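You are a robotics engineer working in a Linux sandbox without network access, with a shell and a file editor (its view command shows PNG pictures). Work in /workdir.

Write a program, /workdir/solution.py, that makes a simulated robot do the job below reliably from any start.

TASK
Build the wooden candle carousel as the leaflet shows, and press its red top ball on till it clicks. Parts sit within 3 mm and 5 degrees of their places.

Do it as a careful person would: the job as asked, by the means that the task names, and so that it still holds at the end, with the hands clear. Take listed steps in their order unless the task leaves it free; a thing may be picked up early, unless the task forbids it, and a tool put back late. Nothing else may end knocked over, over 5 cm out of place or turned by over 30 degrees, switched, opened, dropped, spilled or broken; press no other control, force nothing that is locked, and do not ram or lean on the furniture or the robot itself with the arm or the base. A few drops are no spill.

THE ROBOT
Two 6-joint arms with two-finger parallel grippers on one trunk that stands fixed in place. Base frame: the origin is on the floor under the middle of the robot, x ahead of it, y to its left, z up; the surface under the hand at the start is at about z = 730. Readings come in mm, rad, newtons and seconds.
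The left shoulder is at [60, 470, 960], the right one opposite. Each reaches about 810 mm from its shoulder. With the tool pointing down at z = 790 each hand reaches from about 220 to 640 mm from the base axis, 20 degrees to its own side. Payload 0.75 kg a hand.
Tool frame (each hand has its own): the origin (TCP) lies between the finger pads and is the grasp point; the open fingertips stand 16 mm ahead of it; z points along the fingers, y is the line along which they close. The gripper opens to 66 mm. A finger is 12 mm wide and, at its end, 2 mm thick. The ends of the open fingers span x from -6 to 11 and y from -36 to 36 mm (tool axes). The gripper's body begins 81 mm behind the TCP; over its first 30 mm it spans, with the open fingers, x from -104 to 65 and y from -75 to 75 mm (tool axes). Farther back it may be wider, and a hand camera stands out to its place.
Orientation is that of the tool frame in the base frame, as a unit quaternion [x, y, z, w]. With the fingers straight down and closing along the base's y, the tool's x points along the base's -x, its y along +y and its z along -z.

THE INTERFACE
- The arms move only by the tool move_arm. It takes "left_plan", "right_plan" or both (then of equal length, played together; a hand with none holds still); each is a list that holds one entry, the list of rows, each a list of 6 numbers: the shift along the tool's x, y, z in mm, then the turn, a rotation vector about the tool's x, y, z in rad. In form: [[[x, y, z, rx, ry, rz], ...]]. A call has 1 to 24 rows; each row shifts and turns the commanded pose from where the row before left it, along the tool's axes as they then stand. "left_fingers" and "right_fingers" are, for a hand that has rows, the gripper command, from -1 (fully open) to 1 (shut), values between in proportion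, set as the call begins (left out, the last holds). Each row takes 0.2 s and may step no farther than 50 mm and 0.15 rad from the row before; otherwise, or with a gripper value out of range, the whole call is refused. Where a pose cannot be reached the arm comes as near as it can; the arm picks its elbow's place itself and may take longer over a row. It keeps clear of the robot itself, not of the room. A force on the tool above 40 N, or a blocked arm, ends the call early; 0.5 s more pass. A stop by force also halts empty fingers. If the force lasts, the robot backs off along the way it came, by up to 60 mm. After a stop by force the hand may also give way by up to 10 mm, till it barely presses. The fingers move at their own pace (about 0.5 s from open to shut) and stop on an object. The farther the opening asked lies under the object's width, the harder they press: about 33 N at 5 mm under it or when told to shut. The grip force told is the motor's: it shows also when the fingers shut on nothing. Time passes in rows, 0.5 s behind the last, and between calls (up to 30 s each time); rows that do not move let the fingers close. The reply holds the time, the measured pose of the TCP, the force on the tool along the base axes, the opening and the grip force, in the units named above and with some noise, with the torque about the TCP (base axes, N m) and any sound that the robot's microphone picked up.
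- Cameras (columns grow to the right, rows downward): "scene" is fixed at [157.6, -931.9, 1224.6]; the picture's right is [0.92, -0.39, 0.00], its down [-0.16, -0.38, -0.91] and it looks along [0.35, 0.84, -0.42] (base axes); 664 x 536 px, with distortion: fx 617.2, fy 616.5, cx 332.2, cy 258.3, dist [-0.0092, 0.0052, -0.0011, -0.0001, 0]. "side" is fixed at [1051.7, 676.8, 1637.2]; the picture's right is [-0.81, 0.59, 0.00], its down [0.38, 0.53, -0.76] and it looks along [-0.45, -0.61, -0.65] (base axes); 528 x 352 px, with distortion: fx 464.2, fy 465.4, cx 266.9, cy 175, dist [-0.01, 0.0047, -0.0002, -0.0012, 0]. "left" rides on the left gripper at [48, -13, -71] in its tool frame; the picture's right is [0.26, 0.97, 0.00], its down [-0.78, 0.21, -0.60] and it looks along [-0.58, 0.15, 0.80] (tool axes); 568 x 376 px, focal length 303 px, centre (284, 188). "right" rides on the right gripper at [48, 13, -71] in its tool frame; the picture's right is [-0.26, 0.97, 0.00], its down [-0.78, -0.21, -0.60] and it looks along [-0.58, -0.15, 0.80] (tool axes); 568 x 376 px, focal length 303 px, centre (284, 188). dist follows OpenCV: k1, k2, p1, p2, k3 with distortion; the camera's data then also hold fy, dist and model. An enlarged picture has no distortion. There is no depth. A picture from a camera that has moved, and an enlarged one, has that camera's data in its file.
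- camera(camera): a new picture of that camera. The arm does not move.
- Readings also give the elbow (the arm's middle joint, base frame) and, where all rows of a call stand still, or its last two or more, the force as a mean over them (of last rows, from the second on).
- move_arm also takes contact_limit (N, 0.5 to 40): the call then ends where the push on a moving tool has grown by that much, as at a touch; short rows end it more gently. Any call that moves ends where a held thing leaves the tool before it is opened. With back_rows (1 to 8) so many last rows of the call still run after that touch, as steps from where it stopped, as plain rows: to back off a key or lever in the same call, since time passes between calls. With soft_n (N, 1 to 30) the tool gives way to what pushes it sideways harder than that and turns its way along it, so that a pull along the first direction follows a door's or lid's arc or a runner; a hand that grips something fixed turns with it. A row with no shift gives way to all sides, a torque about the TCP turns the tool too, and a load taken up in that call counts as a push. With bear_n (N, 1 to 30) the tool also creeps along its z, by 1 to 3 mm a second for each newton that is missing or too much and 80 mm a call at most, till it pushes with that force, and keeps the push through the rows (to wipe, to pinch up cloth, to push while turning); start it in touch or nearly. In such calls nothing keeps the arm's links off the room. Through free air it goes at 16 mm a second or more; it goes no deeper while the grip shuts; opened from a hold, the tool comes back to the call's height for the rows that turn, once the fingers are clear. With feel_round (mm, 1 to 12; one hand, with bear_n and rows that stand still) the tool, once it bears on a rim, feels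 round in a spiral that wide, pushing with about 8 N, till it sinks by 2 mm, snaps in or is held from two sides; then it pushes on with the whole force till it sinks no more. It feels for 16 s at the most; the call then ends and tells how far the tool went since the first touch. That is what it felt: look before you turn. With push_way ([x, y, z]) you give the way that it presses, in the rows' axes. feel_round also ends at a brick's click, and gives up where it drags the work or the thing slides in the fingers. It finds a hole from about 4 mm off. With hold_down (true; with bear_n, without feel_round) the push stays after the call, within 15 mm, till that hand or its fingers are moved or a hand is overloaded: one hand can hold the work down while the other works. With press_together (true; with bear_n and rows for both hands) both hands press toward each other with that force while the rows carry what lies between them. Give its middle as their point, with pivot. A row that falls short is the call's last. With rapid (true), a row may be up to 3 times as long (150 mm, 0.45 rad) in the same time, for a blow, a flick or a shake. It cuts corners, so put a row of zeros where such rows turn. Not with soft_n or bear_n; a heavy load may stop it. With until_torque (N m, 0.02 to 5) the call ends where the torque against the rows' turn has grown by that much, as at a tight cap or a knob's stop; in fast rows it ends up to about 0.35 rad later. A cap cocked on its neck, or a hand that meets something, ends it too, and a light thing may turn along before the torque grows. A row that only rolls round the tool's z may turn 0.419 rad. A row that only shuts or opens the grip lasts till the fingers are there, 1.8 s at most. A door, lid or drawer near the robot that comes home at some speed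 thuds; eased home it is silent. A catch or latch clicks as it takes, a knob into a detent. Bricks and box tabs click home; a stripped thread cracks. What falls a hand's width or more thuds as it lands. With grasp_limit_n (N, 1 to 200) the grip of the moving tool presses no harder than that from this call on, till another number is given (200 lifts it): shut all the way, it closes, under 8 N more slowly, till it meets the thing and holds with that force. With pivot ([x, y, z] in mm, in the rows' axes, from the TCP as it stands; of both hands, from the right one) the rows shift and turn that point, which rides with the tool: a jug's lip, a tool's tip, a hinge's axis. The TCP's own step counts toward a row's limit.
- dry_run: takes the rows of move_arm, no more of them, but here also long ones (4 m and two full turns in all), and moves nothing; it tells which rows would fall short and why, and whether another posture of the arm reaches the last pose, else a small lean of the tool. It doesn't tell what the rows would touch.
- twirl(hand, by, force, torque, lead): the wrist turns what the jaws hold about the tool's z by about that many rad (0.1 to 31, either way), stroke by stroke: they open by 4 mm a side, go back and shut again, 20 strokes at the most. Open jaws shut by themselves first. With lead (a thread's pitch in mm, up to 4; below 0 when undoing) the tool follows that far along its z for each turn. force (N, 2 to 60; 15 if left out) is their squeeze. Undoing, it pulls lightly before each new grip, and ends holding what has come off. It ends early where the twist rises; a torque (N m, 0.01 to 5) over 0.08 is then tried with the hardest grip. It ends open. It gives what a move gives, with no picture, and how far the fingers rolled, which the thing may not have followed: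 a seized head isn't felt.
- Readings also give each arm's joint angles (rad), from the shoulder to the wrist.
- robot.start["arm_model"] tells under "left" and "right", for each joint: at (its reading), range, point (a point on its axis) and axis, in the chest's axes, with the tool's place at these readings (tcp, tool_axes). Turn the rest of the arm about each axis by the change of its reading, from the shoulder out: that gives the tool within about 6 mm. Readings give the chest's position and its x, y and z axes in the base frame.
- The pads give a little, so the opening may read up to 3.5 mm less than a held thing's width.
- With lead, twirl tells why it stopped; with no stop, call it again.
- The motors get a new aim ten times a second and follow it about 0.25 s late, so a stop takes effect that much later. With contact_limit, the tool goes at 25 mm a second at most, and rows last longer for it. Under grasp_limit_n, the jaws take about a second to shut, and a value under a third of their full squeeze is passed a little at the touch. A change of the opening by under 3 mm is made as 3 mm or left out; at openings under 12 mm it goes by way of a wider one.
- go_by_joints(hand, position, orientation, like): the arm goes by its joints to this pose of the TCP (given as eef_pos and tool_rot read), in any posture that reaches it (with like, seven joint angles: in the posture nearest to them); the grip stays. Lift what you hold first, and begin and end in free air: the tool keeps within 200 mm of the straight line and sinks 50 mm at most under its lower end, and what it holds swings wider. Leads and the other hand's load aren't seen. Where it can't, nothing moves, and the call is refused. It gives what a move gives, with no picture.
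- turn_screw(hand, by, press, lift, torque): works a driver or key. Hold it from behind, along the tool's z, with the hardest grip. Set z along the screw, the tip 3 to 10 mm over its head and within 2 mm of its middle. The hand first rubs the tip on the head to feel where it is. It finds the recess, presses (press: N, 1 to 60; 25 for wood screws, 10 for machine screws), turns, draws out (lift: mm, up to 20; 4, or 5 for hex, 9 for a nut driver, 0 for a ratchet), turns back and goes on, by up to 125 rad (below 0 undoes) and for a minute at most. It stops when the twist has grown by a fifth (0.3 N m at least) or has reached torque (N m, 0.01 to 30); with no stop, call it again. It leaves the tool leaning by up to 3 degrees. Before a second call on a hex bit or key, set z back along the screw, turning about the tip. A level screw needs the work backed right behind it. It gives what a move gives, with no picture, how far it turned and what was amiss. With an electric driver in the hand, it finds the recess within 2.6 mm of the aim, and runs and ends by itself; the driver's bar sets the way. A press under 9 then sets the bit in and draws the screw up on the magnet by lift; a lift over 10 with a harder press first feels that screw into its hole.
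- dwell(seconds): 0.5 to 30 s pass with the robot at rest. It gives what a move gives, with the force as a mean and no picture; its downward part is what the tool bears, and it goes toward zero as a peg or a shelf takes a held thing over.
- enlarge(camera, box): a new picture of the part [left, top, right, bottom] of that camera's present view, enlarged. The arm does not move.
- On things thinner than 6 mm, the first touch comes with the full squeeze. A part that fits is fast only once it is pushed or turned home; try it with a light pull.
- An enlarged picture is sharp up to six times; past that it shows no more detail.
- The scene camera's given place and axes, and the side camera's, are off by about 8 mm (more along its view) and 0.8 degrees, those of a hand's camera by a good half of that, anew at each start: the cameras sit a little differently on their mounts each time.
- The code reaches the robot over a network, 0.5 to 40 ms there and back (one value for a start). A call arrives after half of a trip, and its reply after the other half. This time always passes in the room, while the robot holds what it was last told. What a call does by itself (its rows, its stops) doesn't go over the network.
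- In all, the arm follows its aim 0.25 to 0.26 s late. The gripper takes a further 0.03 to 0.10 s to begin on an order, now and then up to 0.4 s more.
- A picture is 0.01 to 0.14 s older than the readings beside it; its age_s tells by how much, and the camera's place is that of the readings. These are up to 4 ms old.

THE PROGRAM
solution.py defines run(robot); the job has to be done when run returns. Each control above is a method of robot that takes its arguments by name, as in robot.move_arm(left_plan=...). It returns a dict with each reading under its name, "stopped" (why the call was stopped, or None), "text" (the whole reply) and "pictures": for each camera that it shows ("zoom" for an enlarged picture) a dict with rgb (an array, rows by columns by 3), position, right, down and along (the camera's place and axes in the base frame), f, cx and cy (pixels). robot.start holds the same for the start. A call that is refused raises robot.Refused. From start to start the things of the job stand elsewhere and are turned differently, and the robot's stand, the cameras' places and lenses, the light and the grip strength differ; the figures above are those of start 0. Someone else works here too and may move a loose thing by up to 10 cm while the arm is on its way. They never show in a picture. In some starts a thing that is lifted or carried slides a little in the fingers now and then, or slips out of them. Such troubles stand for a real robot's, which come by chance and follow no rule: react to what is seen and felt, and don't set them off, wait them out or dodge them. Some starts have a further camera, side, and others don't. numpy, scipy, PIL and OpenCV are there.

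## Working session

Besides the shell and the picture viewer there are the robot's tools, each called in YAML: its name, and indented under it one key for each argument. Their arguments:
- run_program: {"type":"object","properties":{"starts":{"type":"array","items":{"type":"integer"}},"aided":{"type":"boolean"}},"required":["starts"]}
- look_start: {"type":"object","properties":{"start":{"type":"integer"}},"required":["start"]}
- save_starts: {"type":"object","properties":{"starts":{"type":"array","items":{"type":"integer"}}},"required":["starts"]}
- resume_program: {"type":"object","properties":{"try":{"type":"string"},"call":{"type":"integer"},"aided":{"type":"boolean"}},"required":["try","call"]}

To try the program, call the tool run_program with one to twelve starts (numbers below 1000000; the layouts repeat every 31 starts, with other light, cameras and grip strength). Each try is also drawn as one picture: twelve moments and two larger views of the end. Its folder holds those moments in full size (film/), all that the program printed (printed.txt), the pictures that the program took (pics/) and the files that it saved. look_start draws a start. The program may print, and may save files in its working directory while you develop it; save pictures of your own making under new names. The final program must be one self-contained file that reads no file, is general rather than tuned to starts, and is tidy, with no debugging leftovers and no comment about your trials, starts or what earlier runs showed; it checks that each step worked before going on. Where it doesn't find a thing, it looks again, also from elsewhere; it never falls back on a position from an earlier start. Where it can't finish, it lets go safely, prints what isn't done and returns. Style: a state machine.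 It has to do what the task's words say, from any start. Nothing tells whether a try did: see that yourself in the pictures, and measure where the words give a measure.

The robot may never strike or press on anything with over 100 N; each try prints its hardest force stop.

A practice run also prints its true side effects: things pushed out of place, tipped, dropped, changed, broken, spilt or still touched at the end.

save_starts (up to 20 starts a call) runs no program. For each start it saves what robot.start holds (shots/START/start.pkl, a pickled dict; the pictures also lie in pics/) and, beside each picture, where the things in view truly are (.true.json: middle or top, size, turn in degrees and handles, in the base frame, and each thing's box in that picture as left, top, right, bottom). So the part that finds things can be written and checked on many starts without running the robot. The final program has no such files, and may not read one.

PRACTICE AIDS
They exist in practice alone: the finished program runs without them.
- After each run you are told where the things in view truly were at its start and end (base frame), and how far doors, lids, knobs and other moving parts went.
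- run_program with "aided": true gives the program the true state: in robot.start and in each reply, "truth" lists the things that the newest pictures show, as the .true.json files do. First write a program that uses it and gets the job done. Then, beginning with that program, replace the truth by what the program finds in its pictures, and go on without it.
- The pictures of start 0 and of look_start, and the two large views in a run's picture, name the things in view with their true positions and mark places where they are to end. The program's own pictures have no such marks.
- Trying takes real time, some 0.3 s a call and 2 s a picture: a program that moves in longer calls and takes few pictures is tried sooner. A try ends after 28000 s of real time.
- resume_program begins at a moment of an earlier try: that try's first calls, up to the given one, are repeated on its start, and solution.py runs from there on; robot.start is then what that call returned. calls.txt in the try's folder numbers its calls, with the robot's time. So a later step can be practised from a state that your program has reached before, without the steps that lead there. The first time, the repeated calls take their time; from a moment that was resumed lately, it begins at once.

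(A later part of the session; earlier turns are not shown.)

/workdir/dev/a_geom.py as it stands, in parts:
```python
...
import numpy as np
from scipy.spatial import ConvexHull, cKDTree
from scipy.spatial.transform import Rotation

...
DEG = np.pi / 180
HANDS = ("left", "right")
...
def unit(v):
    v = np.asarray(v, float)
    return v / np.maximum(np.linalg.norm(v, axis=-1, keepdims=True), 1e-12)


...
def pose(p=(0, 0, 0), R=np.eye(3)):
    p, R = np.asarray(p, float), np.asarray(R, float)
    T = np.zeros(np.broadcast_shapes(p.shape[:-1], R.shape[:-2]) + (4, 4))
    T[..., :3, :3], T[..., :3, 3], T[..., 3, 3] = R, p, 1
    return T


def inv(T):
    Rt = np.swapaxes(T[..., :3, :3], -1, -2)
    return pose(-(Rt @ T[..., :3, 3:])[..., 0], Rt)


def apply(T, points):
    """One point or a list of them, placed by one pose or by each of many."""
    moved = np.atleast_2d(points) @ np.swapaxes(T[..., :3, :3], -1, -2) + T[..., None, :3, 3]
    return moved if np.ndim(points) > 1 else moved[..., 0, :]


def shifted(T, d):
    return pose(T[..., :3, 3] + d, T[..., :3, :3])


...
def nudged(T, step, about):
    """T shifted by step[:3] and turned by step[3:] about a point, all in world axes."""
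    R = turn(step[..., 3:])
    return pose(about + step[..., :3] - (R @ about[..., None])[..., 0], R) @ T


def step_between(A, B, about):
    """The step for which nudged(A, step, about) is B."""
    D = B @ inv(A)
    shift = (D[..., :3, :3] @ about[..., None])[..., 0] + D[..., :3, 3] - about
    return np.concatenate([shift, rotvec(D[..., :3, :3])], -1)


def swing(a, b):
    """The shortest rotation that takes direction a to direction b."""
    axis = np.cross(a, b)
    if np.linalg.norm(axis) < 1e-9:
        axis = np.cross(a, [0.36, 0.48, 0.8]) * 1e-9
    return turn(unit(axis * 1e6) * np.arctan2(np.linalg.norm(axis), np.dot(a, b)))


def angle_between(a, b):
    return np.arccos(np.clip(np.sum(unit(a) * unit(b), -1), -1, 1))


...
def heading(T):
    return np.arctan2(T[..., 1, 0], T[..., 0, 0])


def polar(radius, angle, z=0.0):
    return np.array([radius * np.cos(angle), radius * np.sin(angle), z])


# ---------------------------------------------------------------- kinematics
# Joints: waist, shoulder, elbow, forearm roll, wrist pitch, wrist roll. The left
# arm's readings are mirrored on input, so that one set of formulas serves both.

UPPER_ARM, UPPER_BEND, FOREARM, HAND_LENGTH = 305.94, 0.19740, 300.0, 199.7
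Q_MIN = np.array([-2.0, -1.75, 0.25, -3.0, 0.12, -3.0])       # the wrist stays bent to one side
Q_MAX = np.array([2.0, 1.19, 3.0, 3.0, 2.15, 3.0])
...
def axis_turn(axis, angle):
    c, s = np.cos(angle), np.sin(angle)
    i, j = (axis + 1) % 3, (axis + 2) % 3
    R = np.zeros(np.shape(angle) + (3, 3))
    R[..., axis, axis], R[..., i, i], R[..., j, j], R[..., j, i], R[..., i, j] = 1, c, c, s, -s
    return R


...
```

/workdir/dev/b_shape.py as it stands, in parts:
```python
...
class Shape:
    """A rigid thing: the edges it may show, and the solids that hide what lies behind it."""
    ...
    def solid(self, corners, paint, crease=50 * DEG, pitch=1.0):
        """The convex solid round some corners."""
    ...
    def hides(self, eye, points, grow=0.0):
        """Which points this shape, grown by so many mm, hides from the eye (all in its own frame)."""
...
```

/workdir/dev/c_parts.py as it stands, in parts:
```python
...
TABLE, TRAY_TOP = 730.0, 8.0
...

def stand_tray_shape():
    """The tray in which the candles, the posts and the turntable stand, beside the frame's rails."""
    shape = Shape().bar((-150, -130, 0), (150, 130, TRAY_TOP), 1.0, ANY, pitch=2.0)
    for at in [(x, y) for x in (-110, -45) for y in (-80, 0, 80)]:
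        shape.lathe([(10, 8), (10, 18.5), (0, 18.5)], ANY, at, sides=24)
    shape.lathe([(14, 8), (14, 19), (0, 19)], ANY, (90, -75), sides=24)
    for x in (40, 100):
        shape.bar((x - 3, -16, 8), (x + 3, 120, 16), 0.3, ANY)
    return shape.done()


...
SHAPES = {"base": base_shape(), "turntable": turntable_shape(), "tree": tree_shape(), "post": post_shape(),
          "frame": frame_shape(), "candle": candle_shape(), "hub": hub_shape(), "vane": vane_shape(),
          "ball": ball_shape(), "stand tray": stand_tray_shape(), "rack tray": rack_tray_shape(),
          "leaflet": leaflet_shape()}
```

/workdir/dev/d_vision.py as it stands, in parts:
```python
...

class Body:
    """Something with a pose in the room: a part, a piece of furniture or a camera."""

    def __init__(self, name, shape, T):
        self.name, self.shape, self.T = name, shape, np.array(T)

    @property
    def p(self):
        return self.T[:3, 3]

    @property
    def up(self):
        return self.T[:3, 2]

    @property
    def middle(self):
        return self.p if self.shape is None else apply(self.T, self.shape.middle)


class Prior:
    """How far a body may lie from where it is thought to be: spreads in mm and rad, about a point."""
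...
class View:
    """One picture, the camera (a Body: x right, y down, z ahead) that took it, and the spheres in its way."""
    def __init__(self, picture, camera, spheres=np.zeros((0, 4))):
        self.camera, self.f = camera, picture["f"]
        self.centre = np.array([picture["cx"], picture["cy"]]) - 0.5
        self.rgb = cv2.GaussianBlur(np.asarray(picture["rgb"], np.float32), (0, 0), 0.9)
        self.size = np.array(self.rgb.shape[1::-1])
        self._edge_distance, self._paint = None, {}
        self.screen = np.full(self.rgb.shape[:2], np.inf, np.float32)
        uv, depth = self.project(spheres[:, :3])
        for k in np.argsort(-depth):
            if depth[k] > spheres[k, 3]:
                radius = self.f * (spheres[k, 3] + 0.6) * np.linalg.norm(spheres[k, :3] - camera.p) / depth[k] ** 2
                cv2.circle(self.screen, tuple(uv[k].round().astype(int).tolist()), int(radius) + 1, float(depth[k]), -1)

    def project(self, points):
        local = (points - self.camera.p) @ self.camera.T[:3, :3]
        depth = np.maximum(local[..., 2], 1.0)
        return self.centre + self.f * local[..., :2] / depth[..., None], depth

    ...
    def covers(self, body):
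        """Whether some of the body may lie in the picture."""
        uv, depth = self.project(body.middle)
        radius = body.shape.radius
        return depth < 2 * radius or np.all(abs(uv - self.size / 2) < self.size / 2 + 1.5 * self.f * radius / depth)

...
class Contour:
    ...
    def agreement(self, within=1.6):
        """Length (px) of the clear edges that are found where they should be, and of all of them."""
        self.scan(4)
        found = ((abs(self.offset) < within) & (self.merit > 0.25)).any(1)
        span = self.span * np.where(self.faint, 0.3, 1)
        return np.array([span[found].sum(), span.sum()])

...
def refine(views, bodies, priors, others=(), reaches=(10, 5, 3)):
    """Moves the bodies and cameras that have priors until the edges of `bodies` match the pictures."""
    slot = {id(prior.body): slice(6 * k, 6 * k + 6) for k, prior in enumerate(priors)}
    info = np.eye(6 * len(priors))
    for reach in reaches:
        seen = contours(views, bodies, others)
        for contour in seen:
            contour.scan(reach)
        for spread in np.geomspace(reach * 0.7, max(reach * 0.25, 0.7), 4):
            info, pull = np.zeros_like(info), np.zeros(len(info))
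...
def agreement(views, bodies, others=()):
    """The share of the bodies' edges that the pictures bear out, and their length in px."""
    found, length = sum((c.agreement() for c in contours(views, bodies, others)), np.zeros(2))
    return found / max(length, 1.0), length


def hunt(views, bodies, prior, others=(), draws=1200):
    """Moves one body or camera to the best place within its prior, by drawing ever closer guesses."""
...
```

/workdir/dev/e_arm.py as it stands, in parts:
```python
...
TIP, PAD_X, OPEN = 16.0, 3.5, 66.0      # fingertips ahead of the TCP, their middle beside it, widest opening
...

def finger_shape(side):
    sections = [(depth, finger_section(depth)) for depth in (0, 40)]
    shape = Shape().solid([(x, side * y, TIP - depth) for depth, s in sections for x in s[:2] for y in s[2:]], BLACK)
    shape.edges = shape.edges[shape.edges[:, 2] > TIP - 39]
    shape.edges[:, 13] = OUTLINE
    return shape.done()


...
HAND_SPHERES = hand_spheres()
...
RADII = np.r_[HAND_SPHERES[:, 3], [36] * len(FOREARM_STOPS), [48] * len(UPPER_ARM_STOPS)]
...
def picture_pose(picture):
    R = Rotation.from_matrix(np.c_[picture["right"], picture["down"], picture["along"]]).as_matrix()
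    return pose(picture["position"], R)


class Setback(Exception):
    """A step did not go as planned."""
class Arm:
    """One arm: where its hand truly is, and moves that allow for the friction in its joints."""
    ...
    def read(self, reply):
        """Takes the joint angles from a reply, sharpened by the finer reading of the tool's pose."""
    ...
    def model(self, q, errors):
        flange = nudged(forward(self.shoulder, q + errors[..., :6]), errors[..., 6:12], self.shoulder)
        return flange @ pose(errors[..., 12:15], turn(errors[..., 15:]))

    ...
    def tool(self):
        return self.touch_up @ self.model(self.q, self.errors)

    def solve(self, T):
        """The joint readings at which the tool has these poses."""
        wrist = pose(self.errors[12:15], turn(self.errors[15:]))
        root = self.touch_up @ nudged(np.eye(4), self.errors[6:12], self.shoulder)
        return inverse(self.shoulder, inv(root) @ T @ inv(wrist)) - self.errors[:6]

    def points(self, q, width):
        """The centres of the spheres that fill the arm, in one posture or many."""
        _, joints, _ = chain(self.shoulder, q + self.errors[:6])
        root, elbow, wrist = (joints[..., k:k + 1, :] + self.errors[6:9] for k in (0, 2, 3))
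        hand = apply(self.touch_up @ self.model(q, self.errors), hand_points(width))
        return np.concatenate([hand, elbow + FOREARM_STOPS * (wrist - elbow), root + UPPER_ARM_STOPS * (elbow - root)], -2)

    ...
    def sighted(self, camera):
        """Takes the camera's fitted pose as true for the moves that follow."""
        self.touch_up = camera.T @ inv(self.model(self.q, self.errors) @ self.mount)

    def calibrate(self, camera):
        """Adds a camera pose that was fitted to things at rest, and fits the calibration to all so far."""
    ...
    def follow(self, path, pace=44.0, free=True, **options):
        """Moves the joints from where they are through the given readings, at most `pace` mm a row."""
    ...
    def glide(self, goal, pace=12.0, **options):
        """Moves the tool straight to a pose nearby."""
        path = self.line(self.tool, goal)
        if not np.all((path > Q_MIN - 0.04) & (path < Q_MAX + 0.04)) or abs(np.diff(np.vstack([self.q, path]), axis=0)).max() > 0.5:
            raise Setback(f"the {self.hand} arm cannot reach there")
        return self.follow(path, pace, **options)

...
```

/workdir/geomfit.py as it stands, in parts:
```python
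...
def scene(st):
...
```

View /workdir/tmp/a.png

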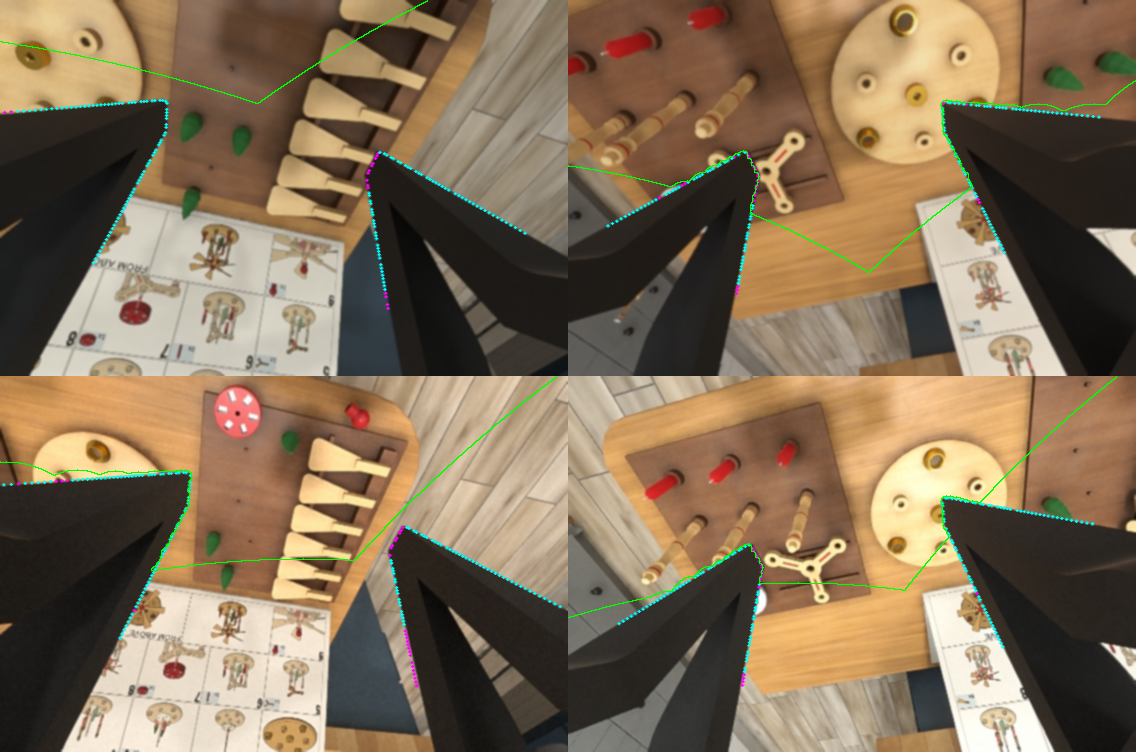

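```bash
cd /workdir && python3 - <<'EOF'
s=open('dev/d_vision.py').read()
a=s.index("        uv, depth = self.project(spheres[:, :3])");b=s.index("    def project(self, points):")
s=s[:a]+'''        rays = spheres[:, :3] - camera.p
        far = np.linalg.norm(rays, axis=1)
        opening = np.arcsin(np.minimum((spheres[:, 3] + 0.6) / far, 1))
        for k in np.argsort(-far):
            if opening[k] < 1 and angle_between(rays[k], camera.up) + opening[k] < 1.5:
                rim = camera.p + apply(pose(R=swing(Z, rays[k])), RING * np.tan(opening[k]) + Z) * far[k]
                cv2.fillConvexPoly(self.screen, self.project(rim)[0].round().astype(np.int32), float(rays[k] @ camera.up))

'''+s[b:]
s=s.replace("class Body:",'''RING = np.array([polar(1.02, a) for a in np.arange(14) * np.pi / 7])


class Body:''',1)
s=s.replace("        self.name, self.shape, self.T = name, shape, np.array(T)\n","        self.name, self.shape, self.T = name, shape, np.array(T)\n        self.spread = None                             # covariance of the pose after the latest fit\n")
open('dev/d_vision.py','w').write(s)
s=open('dev/e_arm.py').read()
s=s.replace('''    shape = Shape().solid([(x, side * y, TIP - depth) for depth, s in sections for x in s[:2] for y in s[2:]], BLACK)
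    shape.edges = shape.edges[shape.edges[:, 2] > TIP - 39]''','''    shape = Shape().solid([(x, side * y, 14.5 - depth) for depth, s in sections for x in s[:2] for y in s[2:]], BLACK)
    shape.edges = shape.edges[shape.edges[:, 2] > -24]''')
s=s.replace("def finger_shape(side):\n",'def finger_shape(side):\n    """The front of a finger as its own camera sees it."""\n')
s=s.replace('''    def points(self, q, width):''','''    def strain(self, q):
        """How awkward postures are: 0 when easy, about 1 for each joint near its limit, infinite beyond."""
        room = np.minimum(q - Q_MIN, Q_MAX - q) / [0.3, 0.2, 0.5, 0.5, 0.4, 0.5]
        with np.errstate(invalid="ignore"):
            cost = np.sum(np.maximum(1 - room, 0) ** 2, -1) * 2 + 0.03 * q[..., 3] ** 2 + 0.01 * q[..., 5] ** 2
            return np.where(np.all(room > 0.08, -1), cost, np.inf)

    def points(self, q, width):''')
open('dev/e_arm.py','w').write(s)
s=open('dev/c_parts.py').read()
s=s.replace('''    shape = Shape().bar((-150, -130, 0), (150, 130, TRAY_TOP), 1.0, ANY, pitch=2.0)
    for at in [(x, y) for x in (-110''','''    shape = tray_shape()
    for at in [(x, y) for x in (-110''')
s=s.replace('''    shape = Shape().bar((-150, -130, 0), (150, 130, TRAY_TOP), 1.0, ANY, pitch=2.0)
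    shape.bar((-138''','''    shape = tray_shape()
    shape.bar((-138''')
s=s.replace('''def stand_tray_shape():''','''def tray_shape():
    shape = Shape().bar((-150, -130, 0), (150, 130, TRAY_TOP), 1.0, ANY, pitch=2.0)
    shape.skin = shape.skin[:0]                        # clearance takes a tray's board as a raised floor
    return shape


def stand_tray_shape():''')
open('dev/c_parts.py','w').write(s)
s=open('dev/a_geom.py').read()
s=s.replace("from scipy.spatial.transform","from scipy.spatial.distance import cdist\nfrom scipy.spatial.transform")
s=s.replace('''def polar(radius, angle, z=0.0):
    return np.array([radius * np.cos(angle), radius * np.sin(angle), z])
''','''def polar(radius, angle, z=0.0):
    return np.stack(np.broadcast_arrays(radius * np.cos(angle), radius * np.sin(angle), z), -1)


def grid(*values):
    """Every combination of the values, as one flat array for each."""
    return [v.ravel() for v in np.meshgrid(*values, indexing="ij")]
''')
open('dev/a_geom.py','w').write(s)
EOF
cat > dev/f_space.py <<'EOF'


# ---------------------------------------------------------------- free space

REST = np.array([0.0, -0.75, 1.85, 0.0, 1.5, 0.0])
ROBOT_STAND = np.column_stack(grid(np.arange(0, 161, 20), np.arange(-600, 601, 20), [790, 835]))
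# Far from the fingertips the hand's place is less sure, so a gap there counts for less.
SURENESS = 1 / (1 + np.r_[np.linalg.norm(HAND_SPHERES[:, :3] - TIP * Z, axis=1), [250] * (len(RADII) - len(HAND_SPHERES))] / 100)


class Space:
    """The room as it stands, for one arm to move in."""

    def __init__(self, room, arm, without=(), mind_other_arm=True):
        self.room, self.arm = room, arm
        other = room.other(arm)
        bodies = [b for b in room.bodies() if b is not arm.held and b not in without]
        self.cloud = cKDTree(np.vstack([apply(b.T, b.shape.skin) for b in bodies] + [ROBOT_STAND]))
        self.spheres = other.spheres() if mind_other_arm else np.c_[other.points(REST, OPEN), RADII]

    def gaps(self, points, radii):
        """How far spheres lie from the things, the table and the other arm."""
        flat, radii = points.reshape(-1, 3), np.broadcast_to(radii, points.shape[:-1]).ravel()
        gap = np.minimum(self.cloud.query(flat, distance_upper_bound=90)[0], flat[:, 2] - self.room.floor(flat, radii))
        near = cdist(flat, self.spheres[-16:, :3]).min(1) < 260
        if near.any():
            gap[near] = np.minimum(gap[near], (cdist(flat[near], self.spheres[:, :3]) - self.spheres[:, 3]).min(1))
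        return (gap - radii).reshape(points.shape[:-1])

    def clearance(self, q, width, load=None):
        """The least gap (mm) round the arm, and round the points of a load in its tool's frame, in each posture."""
        points = self.arm.points(q, width)
        gap = (self.gaps(points, RADII) * SURENESS).min(-1)
        bracket, forearm = points[..., len(HAND_SPHERES) - 14:len(HAND_SPHERES) - 4, None, :], points[..., None, -9:-5, :]
        gap = np.minimum(gap, np.linalg.norm(bracket - forearm, axis=-1).min((-1, -2)) - 48)
        if load is not None:
            gap = np.minimum(gap, self.gaps(apply(self.arm.touch_up @ self.arm.model(q, self.arm.errors), load), 2.0).min(-1))
        return gap

    def route(self, goal, width, margin=12.0):
        """Postures that lead from the arm's present one to the goal with room to spare."""
        arm = self.arm
        load = None if arm.held is None else apply(arm.grip, arm.held.shape.skin[::4])
        nodes = [arm.q, goal, REST]
        for q in (arm.q, goal, (arm.q + goal) / 2):
            T = arm.model(q, arm.errors)
            nodes += [q + lift * np.array([0, -1, bend, 0, 0, 0]) for lift in (0.15, 0.35, 0.6) for bend in (0, 1)]
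            nodes += [arm.solve(shifted(T, d)) for d in (50 * Z, 110 * Z, -60 * T[:3, 2], 60 * (Z - T[:3, 2]))]
        nodes = np.array(nodes[:2] + [q for q in nodes[2:] if np.isfinite(arm.strain(q))])
        gaps = self.clearance(nodes, width, load)
        keep = (gaps > margin) | (np.arange(len(nodes)) < 2)
        nodes, needs = nodes[keep], np.minimum(gaps[keep] - 1.0, margin)
        places = arm.model(nodes, arm.errors)[:, :3, 3]
        lengths = np.maximum(cdist(places, places), 300 * cdist(nodes, nodes, "chebyshev")) + 25
        clear = set()
        while True:
            total, previous = dijkstra(lengths, indices=0, return_predecessors=True)
            if np.isinf(total[1]):
                raise Setback(f"no free way for the {arm.hand} arm")
            chain_back = [1]
            while chain_back[-1]:
                chain_back.append(previous[chain_back[-1]])
            for a, b in zip(chain_back[1:], chain_back):
                share = np.linspace(0, 1, int(lengths[a, b] / 10))
                need = np.minimum(np.minimum(needs[a] + 0.1 * share * lengths[a, b], needs[b] + 0.1 * (1 - share) * lengths[a, b]), margin)
                if (a, b) not in clear and np.any(self.clearance(nodes[a] + np.outer(share, nodes[b] - nodes[a]), width, load) < need):
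                    lengths[a, b] = lengths[b, a] = np.inf
                    break
                clear.add((a, b))
            else:
                stops = nodes[chain_back[::-1]]
                return np.vstack([np.linspace(a, b, 12)[1:] for a, b in zip(stops, stops[1:])])
EOF
sed -i 's/^from scipy.spatial import ConvexHull/from scipy.sparse.csgraph import dijkstra\nfrom scipy.spatial import ConvexHull/' dev/a_geom.py
cat > dev/g_room.py <<'EOF'


# ---------------------------------------------------------------- the room

FINGERS = {side: finger_shape(side) for side in (-1, 1)}
FURNITURE = {"stand tray": (-20, -252, 0), "rack tray": (-20, 252, 0), "leaflet": (172, 191, 0)}   # beside the base
SIGHT = unit([0, -0.27, 1])          # the direction in a hand's camera that the fingers leave free
FLAT = np.array([1, 1, 1e-3])        # spreads of a thing that stands on the table: shifts, and turns
UPRIGHT = np.array([1e-4, 1e-4, 1])


class Room:
    """What is known of the things and the cameras, and the looking that keeps it up to date."""

    def __init__(self, robot):
        self.robot = robot
        self.arms = [Arm(robot, hand) for hand in HANDS]
        self.fixed = [Body(name, None, picture_pose(picture))
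                      for name, picture in robot.start["pictures"].items() if name not in HANDS]
        self.base, self.furniture, self.parts = None, {}, []
        self.unexplored = True                         # till the parts are found, the hands stay high

    def other(self, arm):
        return self.arms[1 - self.arms.index(arm)]

    def bodies(self):
        """Everything known, with what is held placed by its hand."""
        for arm in self.arms:
            if arm.held is not None:
                arm.held.T = arm.tool @ arm.grip
        return [self.base, *self.furniture.values(), *self.parts]

    def floor(self, points, margin=0.0):
        """The height of the table or the tray under each point."""
        height = np.full(len(points), TABLE)
        for name in ("stand tray", "rack tray"):
            local = abs(apply(inv(self.furniture[name].T), points))
            height[np.maximum(local[:, 0] - 150, local[:, 1] - 130) < margin + 1] += TRAY_TOP
        return height

    def travel(self, arm, goal, width=None, without=()):
        """Takes an arm to a posture by a free way."""
        options = {} if width is None else arm.opening(width)
        arm.touch_up = np.eye(4)
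        path = Space(self, arm, without).route(goal, max(arm.width, width or 0))
        arm.follow(path, 44.0 if arm.held is None else 32.0, **options)

    # ---- pictures

    def shoot(self, camera, middle=None, radius=None):
        """A view from a camera: all that it sees, or enlarged round a point."""
        lens = self.robot.start["pictures"][camera.name]
        at = half = np.array(lens["rgb"].shape[1::-1]) / 2
        if middle is not None:
            local = apply(inv(camera.T), middle)
            whole, half = 2 * half, half * np.clip(lens["f"] * radius / local[2] / half[1], 1 / 6, 1)
            at = np.clip([lens["cx"], lens["cy"]] + lens["f"] * local[:2] / local[2], half, whole - half)
        box = np.r_[at - half, at + half].round().astype(int).tolist()
        picture = self.robot.enlarge(camera=camera.name, box=box)["pictures"]["zoom"]
        return View(picture, camera, np.vstack([arm.spheres() for arm in self.arms]))

    def in_sight(self, eye, points, spheres, bodies):
        """The share of the points that no sphere and no body hides from an eye."""
        rays, to = points - eye, spheres[:, :3] - eye
        along = np.clip(rays @ to.T / np.sum(rays ** 2, 1)[:, None], 0, 1)
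        apart = np.linalg.norm(along[..., None] * rays[:, None] - to, axis=2) - spheres[:, 3]
        hidden = (apart[:, np.linalg.norm(to, axis=1) > 25] < 1).any(1)
        for body in bodies:
            back = inv(body.T)
            hidden |= body.shape.hides(apply(back, eye), apply(back, points), 1.0)
        return 1 - hidden.mean()

    def fixed_views(self, middle, radius, points, without=()):
        """Enlarged views, and priors, from those fixed cameras that can see enough of the points."""
        spheres = np.vstack([arm.spheres() for arm in self.arms])
        bodies = [b for b in self.bodies() if b not in without]
        views, priors = [], []
        for fixed in self.fixed:
            lens, local = self.robot.start["pictures"][fixed.name], apply(inv(fixed.T), middle)
            framed = np.all(abs(lens["f"] * local[:2] / local[2]) < [lens["cx"], lens["cy"]])
            if framed and self.in_sight(fixed.p, points, spheres, bodies) > 0.4:
                camera = Body(fixed.name, None, fixed.T)
                views.append(self.shoot(camera, middle, radius))
                priors.append(Prior(camera, 0.4, 0.002, self.base.p))
        return views, priors

    def viewpoints(self, arm, target, distances, elevations):
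        """Postures in which the arm's camera looks at a target; with the eye's place and the strain of each."""
        distance, elevation, azimuth, roll = grid(distances, np.multiply(elevations, DEG), np.arange(24) * 15 * DEG, np.arange(8) * 45 * DEG)
        eyes = target + polar(distance * np.cos(elevation), azimuth, distance * np.sin(elevation))
        R = axis_turn(2, azimuth) @ axis_turn(1, -np.pi / 2 - elevation) @ axis_turn(2, roll) @ swing(SIGHT, Z)
        q = arm.solve(pose(eyes, R) @ inv(arm.mount))
        strain = arm.strain(q)
        keep = np.isfinite(strain)
        return q[keep], eyes[keep], strain[keep]

    # ---- getting to know the room

    def find_mount(self, arm):
        """Finds where a hand's camera sits, from the outlines of the fingers."""
        camera = Body(arm.hand, None, arm.mount)
        prior = Prior(camera, 4.5, 0.008)
        for width in (OPEN, 24, OPEN):
            if abs(arm.width - width) > 2:
                arm.fingers(width, 3)
            view = View(self.robot.camera(camera=arm.hand)["pictures"][arm.hand], camera)
            fingers = [Body("finger", shape, pose(side * arm.width / 2 * Y)) for side, shape in FINGERS.items()]
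            if camera.spread is None:
                hunt([view], fingers, prior, fingers, 3000)
            refine([view], fingers, [prior], fingers, (10, 6, 3))
            prior = Prior(camera, 0, 0)
            prior.root = np.linalg.cholesky(camera.spread * 2)
        arm.mount = camera.T
        return agreement([view], fingers, fingers)[0]

    def find_base(self, camera):
        """Finds the base, the trays and the leaflet with a fixed camera, which is then placed by them."""
        guess = np.array([480, -70, TABLE])
        self.base = Body("base", SHAPES["base"], pose(guess))
        self.furniture = {name: Body(name, SHAPES[name], pose(guess + at)) for name, at in FURNITURE.items()}
        bodies, given = self.bodies(), camera.T.copy()
        wide = self.shoot(camera)
        hunt([wide], bodies, Prior(camera, [70, 90, 4], [0.005, 0.005, 0.04], guess), draws=8000)
        hunt([wide], [self.base], Prior(camera, [10, 10, 2], [0.003, 0.003, 0.03], guess))
        moved = given @ inv(camera.T)
        for body in [camera] + bodies:
            body.T = nudged(body.T, np.r_[(apply(moved, guess) - guess)[:2], 0, 0, 0, heading(moved)], guess)
        return self.place_camera(camera)

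    def place_camera(self, camera):
        """Fits a fixed camera to the base, and tells how well it agrees."""
        prior = Prior(camera, 8, 0.016)
        close = self.shoot(camera, self.base.middle, 125)
        hunt([close], [self.base], prior, self.bodies(), 3000)
        refine([close], [self.base], [prior], self.bodies(), (12, 6, 3))
        return agreement([close], [self.base], self.bodies())[0]

    def place_furniture(self):
        bodies = self.bodies()
        views = [self.shoot(camera, self.base.p + [40, y, 40], 260) for camera in self.fixed for y in (-200, 220)]
        for body in self.furniture.values():
            hunt(views, [body], Prior(body, 9 * FLAT, 0.025 * UPRIGHT), bodies)
        priors = [Prior(body, 5 * FLAT, 0.02 * UPRIGHT) for body in self.furniture.values()]
        refine(views, bodies, priors + [Prior(camera, 0.3, 0.004, self.base.p) for camera in self.fixed], bodies, (6, 3, 3))

    def overlook(self, arm, target):
        """Takes a hand high over a place, in a new posture, and returns its view from there."""
        q, eyes, cost = self.viewpoints(arm, target, [330, 400], [50, 65, 80])
        cost += (eyes[:, 2] < 1040) * 10 + 0.1 * abs(q - arm.q).max(1)
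        for earlier, _, _ in arm.sightings:
            cost += 1.5 * np.exp(-np.sum(((q - earlier) / [0.5, 1, 1, 0.7, 1, 1.5]) ** 2, 1))
        space = Space(self, arm)
        for k in np.argsort(cost)[:200]:
            if arm.points(q[k], OPEN)[:, 2].min() > 950 and space.clearance(q[k], OPEN) > 15:
                self.travel(arm, q[k], OPEN)
                break
        camera, prior = arm.camera()
        view, bodies = self.shoot(camera), self.bodies()
        anchors = [self.base, *self.furniture.values()]
        views = [view, self.shoot(camera, self.base.p, 170)] if view.covers(self.base) else [view]
        hunt([view], anchors, prior, bodies, 4000)
        refine(views, bodies, [Prior(camera, 8, 0.03, arm.tool[:3, 3])], bodies, (8, 5, 3, 3))
        fit = agreement([view], anchors, bodies)[0]
        if fit > 0.45:
            arm.calibrate(camera)
            arm.sighted(camera)
        else:
            camera.T = prior.T
        return view, fit
EOF
cat > dev/t8.py <<'EOF'


def run(robot):
    import pickle,time
    np.set_printoptions(suppress=True,linewidth=200,precision=2)
    out=open('log.txt','w');P=lambda *a:print(*a,file=out,flush=True)
    room=Room(robot);LOG=[]
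    for arm in room.arms:
        m0=arm.mount.copy();P(arm.hand,'mount',room.find_mount(arm),step_between(m0,arm.mount,m0[:3,3])*[1,1,1,1e3,1e3,1e3])
    for arm in room.arms: arm.follow(np.linspace(arm.q,REST,10))
    t=time.time();P('base',room.find_base(room.fixed[0]),room.base.p,heading(room.base.T)/DEG,[c.name for c in room.fixed],time.time()-t)
    for c in room.fixed[1:]: P('side',room.place_camera(c))
    room.place_furniture();P([(b.name,b.p-room.base.p,round(heading(b.T)/DEG,1)) for b in room.furniture.values()])
    for c in room.fixed:
        for y in (-250,250):
            v=room.shoot(c,room.base.p+[0,y,20],230);LOG.append((c.name,v.rgb.astype(np.uint8),v.f,v.centre,c.T.copy(),v.screen))
    for arm,s in zip(room.arms,(1,-1)):
        for at in ([-20,200,0],[60,300,0],[-100,280,0],[0,80,0]):
            t=time.time();e0=arm.errors.copy()
            v,fit=room.overlook(arm,room.base.p+np.array(at)*[1,s,1])
            pred=arm.model(arm.q,e0);T=v.camera.T@inv(arm.mount)
            P(arm.hand,'fit %.2f'%fit,'q',arm.q,'miss',step_between(pred,T,T[:3,3])*[1,1,1,1e3,1e3,1e3],'sd',np.sqrt(np.diag(v.camera.spread))[:3],'%.1fs'%(time.time()-t))
            LOG.append((arm.hand,v.rgb.astype(np.uint8),v.f,v.centre,v.camera.T.copy(),v.screen))
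        P(arm.errors*np.r_[[1e3]*6,1,1,1,[1e3]*3,1,1,1,[1e3]*3],arm.play*1e3)
        # servo test
        rng=np.random.default_rng(0);E=[]
        for trial in range(4):
            az=np.arctan2(*(room.base.p-arm.shoulder)[1::-1])+rng.normal()*0.5
            T=pose(room.base.p+[-60,s*60,130],axis_turn(2,az)@axis_turn(1,np.pi-rng.uniform(20,55)*DEG))
            if np.isinf(arm.strain(arm.solve(T))): continue
            room.travel(arm,arm.solve(shifted(T,25*Z)),20)
            for dz in (14,9,6,3,0,-8,20):
                G=shifted(T,dz*Z+rng.normal(size=3)*[.7,.7,0]);arm.glide(G,6);e=step_between(G,arm.tool,G[:3,3]-50*Z);E.append(np.r_[dz,e[:3],np.linalg.norm(e[3:])*1e3])
        E=np.array(E)
        for dz in (14,9,6,3,0,-8,20):
            if len(E): e=E[E[:,0]==dz];P('  dz',dz,'lat',np.hypot(e[:,1],e[:,2]),'z',e[:,3],'rot',e[:,4])
        q=arm.q.copy();arm.read(robot.dwell(seconds=5));P('creep',(arm.q-q)*1e3,arm.play*1e3)
        room.travel(arm,REST,OPEN)
    pickle.dump((LOG,[(b.name,b.T) for b in room.bodies()]),open('log.pkl','wb'))
EOF
cat > build.sh <<'EOF'
#!/bin/sh
cd /workdir/dev && cat [a-k]_*.py "$@" > ../solution.py
EOF
chmod +x build.sh; mv dev/exp_lib.py dev/xexp_lib.py; ./build.sh t8.py; cat > tmp/b1.py <<'EOF'
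from devtools import *
g=load('a_geom','b_shape','c_parts','d_vision','e_arm','f_space','g_room');globals().update(g)
import json
for st in range(20):
    S=pickle.load(open(f'shots/{st}/start.pkl','rb'));tr=json.load(open(glob.glob(f'shots/{st}/pics/*scene.true.json')[0]))['things']
    class R:
        start=S
        def enlarge(camera,box):
            p=dict(S['pictures'][camera]);H,W=p['rgb'].shape[:2];k=W/(box[2]-box[0])
            p['rgb']=cv2.resize(p['rgb'][box[1]:box[3],box[0]:box[2]],None,fx=k,fy=k,interpolation=cv2.INTER_CUBIC);p['f']*=k;p['cx']=(p['cx']-box[0])*k;p['cy']=(p['cy']-box[1])*k
            return {'pictures':{'zoom':p}}
    room=Room(R);t=time.time();c0=room.fixed[0].p.copy();a=room.find_base(room.fixed[0])
    print(st,room.fixed[0].name,c0.round(),'%.2f'%a,(room.base.p-tr[0]['centre'])[:2].round(1),(heading(room.base.T)/DEG).round(1),'%.1fs'%(time.time()-t))
EOF
./py tmp/b1.py
```

```text
0 scene [ 158. -932. 1225.] 0.49 [ 7.2 22.3] 0.1 2.2s
1 scene [ 127.  709. 1094.] 0.39 [7.4 4.9] 2.4 2.3s
2 scene [ 159.  707. 1043.] 0.40 [ 15.3 -43.8] -1.0 2.1s
3 scene [ 192. -828. 1150.] 0.37 [ -4.5 -25. ] -0.8 2.3s
4 scene [-111. 1384. 1296.] 0.37 [  6.2 -21.2] -0.3 2.0s
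5 scene [ 119. 1168. 1344.] 0.47 [-1.4 -7.8] -0.1 1.9s
6 scene [ 125.  790. 1170.] 0.54 [-6.5  2.3] -0.7 2.2s
7 scene [ 121. -882. 1259.] 0.55 [9.9 4.3] 0.7 2.0s
8 scene [ 215.  863. 1247.] 0.53 [  8.3 -10.9] 0.6 1.9s
9 scene [ 113.  688. 1270.] 0.56 [ -3.8 -17.3] -0.9 2.2s
10 scene [  46.  743. 1146.] 0.52 [ 9.3 14.9] 1.2 1.9s
11 scene [-103. 1560. 1499.] 0.26 [-41.6  64.5] 0.5 2.0s
12 scene [  -4. -799. 1266.] 0.48 [8.7 1. ] 1.1 2.1s
13 scene [  71. 1115. 1310.] 0.37 [-0.8 39.6] -0.3 1.9s
14 scene [  73.  840. 1092.] 0.50 [-8.   6.2] -0.7 2.3s
15 scene [ 126. -906. 1271.] 0.51 [-0.7 10.2] -0.1 1.9s
16 scene [ 215.  847. 1199.] 0.49 [ 0.1 -2.2] -0.2 1.9s
17 scene [ 315.  827. 1263.] 0.58 [-10.8  -3.8] -1.2 1.9s
18 scene [ 133.  814. 1259.] 0.57 [-4.2 16.2] -0.2 1.9s
19 scene [ 159.  773. 1144.] 0.51 [15.2 23.1] 0.4 2.0s
```

```bash
cd /workdir && ls -la . dev && cat build.sh
```

```text
.:
total 128
drwxr-xr-x  8 agent agent  4096 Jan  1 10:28 .
drwxr-xr-x 22 root  root   4096 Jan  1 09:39 ..
-rwxr-xr-x  1 agent agent    66 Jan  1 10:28 build.sh
drwxr-xr-x  2 agent agent  4096 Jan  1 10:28 dev
-rw-r--r--  1 agent agent  1250 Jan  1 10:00 devtools.py
-rw-r--r--  1 agent agent  1491 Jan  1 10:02 geomfit.py
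-rw-r--r--  1 agent agent  1662 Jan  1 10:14 mock0.py
-rw-r--r--  1 agent agent   655 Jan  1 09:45 mont.py
drwxr-xr-x  2 agent agent  4096 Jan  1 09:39 pics
-rw-r--r--  1 agent agent  1278 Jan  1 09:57 plot.py
-rwxr-xr-x  1 agent agent   116 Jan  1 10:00 py
drwxr-xr-x 21 agent agent  4096 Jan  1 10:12 runs
drwxr-xr-x 22 agent agent  4096 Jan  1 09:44 shots
-rw-r--r--  1 agent agent 62238 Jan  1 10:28 solution.py
drwxr-xr-x  3 agent agent  4096 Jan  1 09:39 start0
drwxr-xr-x  2 agent agent  4096 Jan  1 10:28 tmp

dev:
total 124
drwxr-xr-x 2 agent agent  4096 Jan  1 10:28 .
drwxr-xr-x 8 agent agent  4096 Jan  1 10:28 ..
-rw-r--r-- 1 agent agent  5612 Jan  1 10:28 a_geom.py
-rw-r--r-- 1 agent agent  8916 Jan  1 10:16 b_shape.py
-rw-r--r-- 1 agent agent  5808 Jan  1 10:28 c_parts.py
-rw-r--r-- 1 agent agent 13996 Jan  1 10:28 d_vision.py
-rw-r--r-- 1 agent agent 12017 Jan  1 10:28 e_arm.py
-rw-r--r-- 1 agent agent  4266 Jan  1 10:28 f_space.py
-rw-r--r-- 1 agent agent  9083 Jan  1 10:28 g_room.py
-rw-r--r-- 1 agent agent  3778 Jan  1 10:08 shapes_param.py
-rw-r--r-- 1 agent agent   699 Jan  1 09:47 t1.py
-rw-r--r-- 1 agent agent   446 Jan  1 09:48 t2.py
-rw-r--r-- 1 agent agent  2141 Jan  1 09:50 t3.py
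-rw-r--r-- 1 agent agent   790 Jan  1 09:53 t4.py
-rw-r--r-- 1 agent agent   680 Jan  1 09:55 t5.py
-rw-r--r-- 1 agent agent   985 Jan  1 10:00 t6.py
-rw-r--r-- 1 agent agent  2313 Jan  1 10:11 t7.py
-rw-r--r-- 1 agent agent  2540 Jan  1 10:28 t8.py
-rw-r--r-- 1 agent agent  2741 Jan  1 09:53 xexp_lib.py
#!/bin/sh
cd /workdir/dev && cat [a-k]_*.py "$@" > ../solution.py
```

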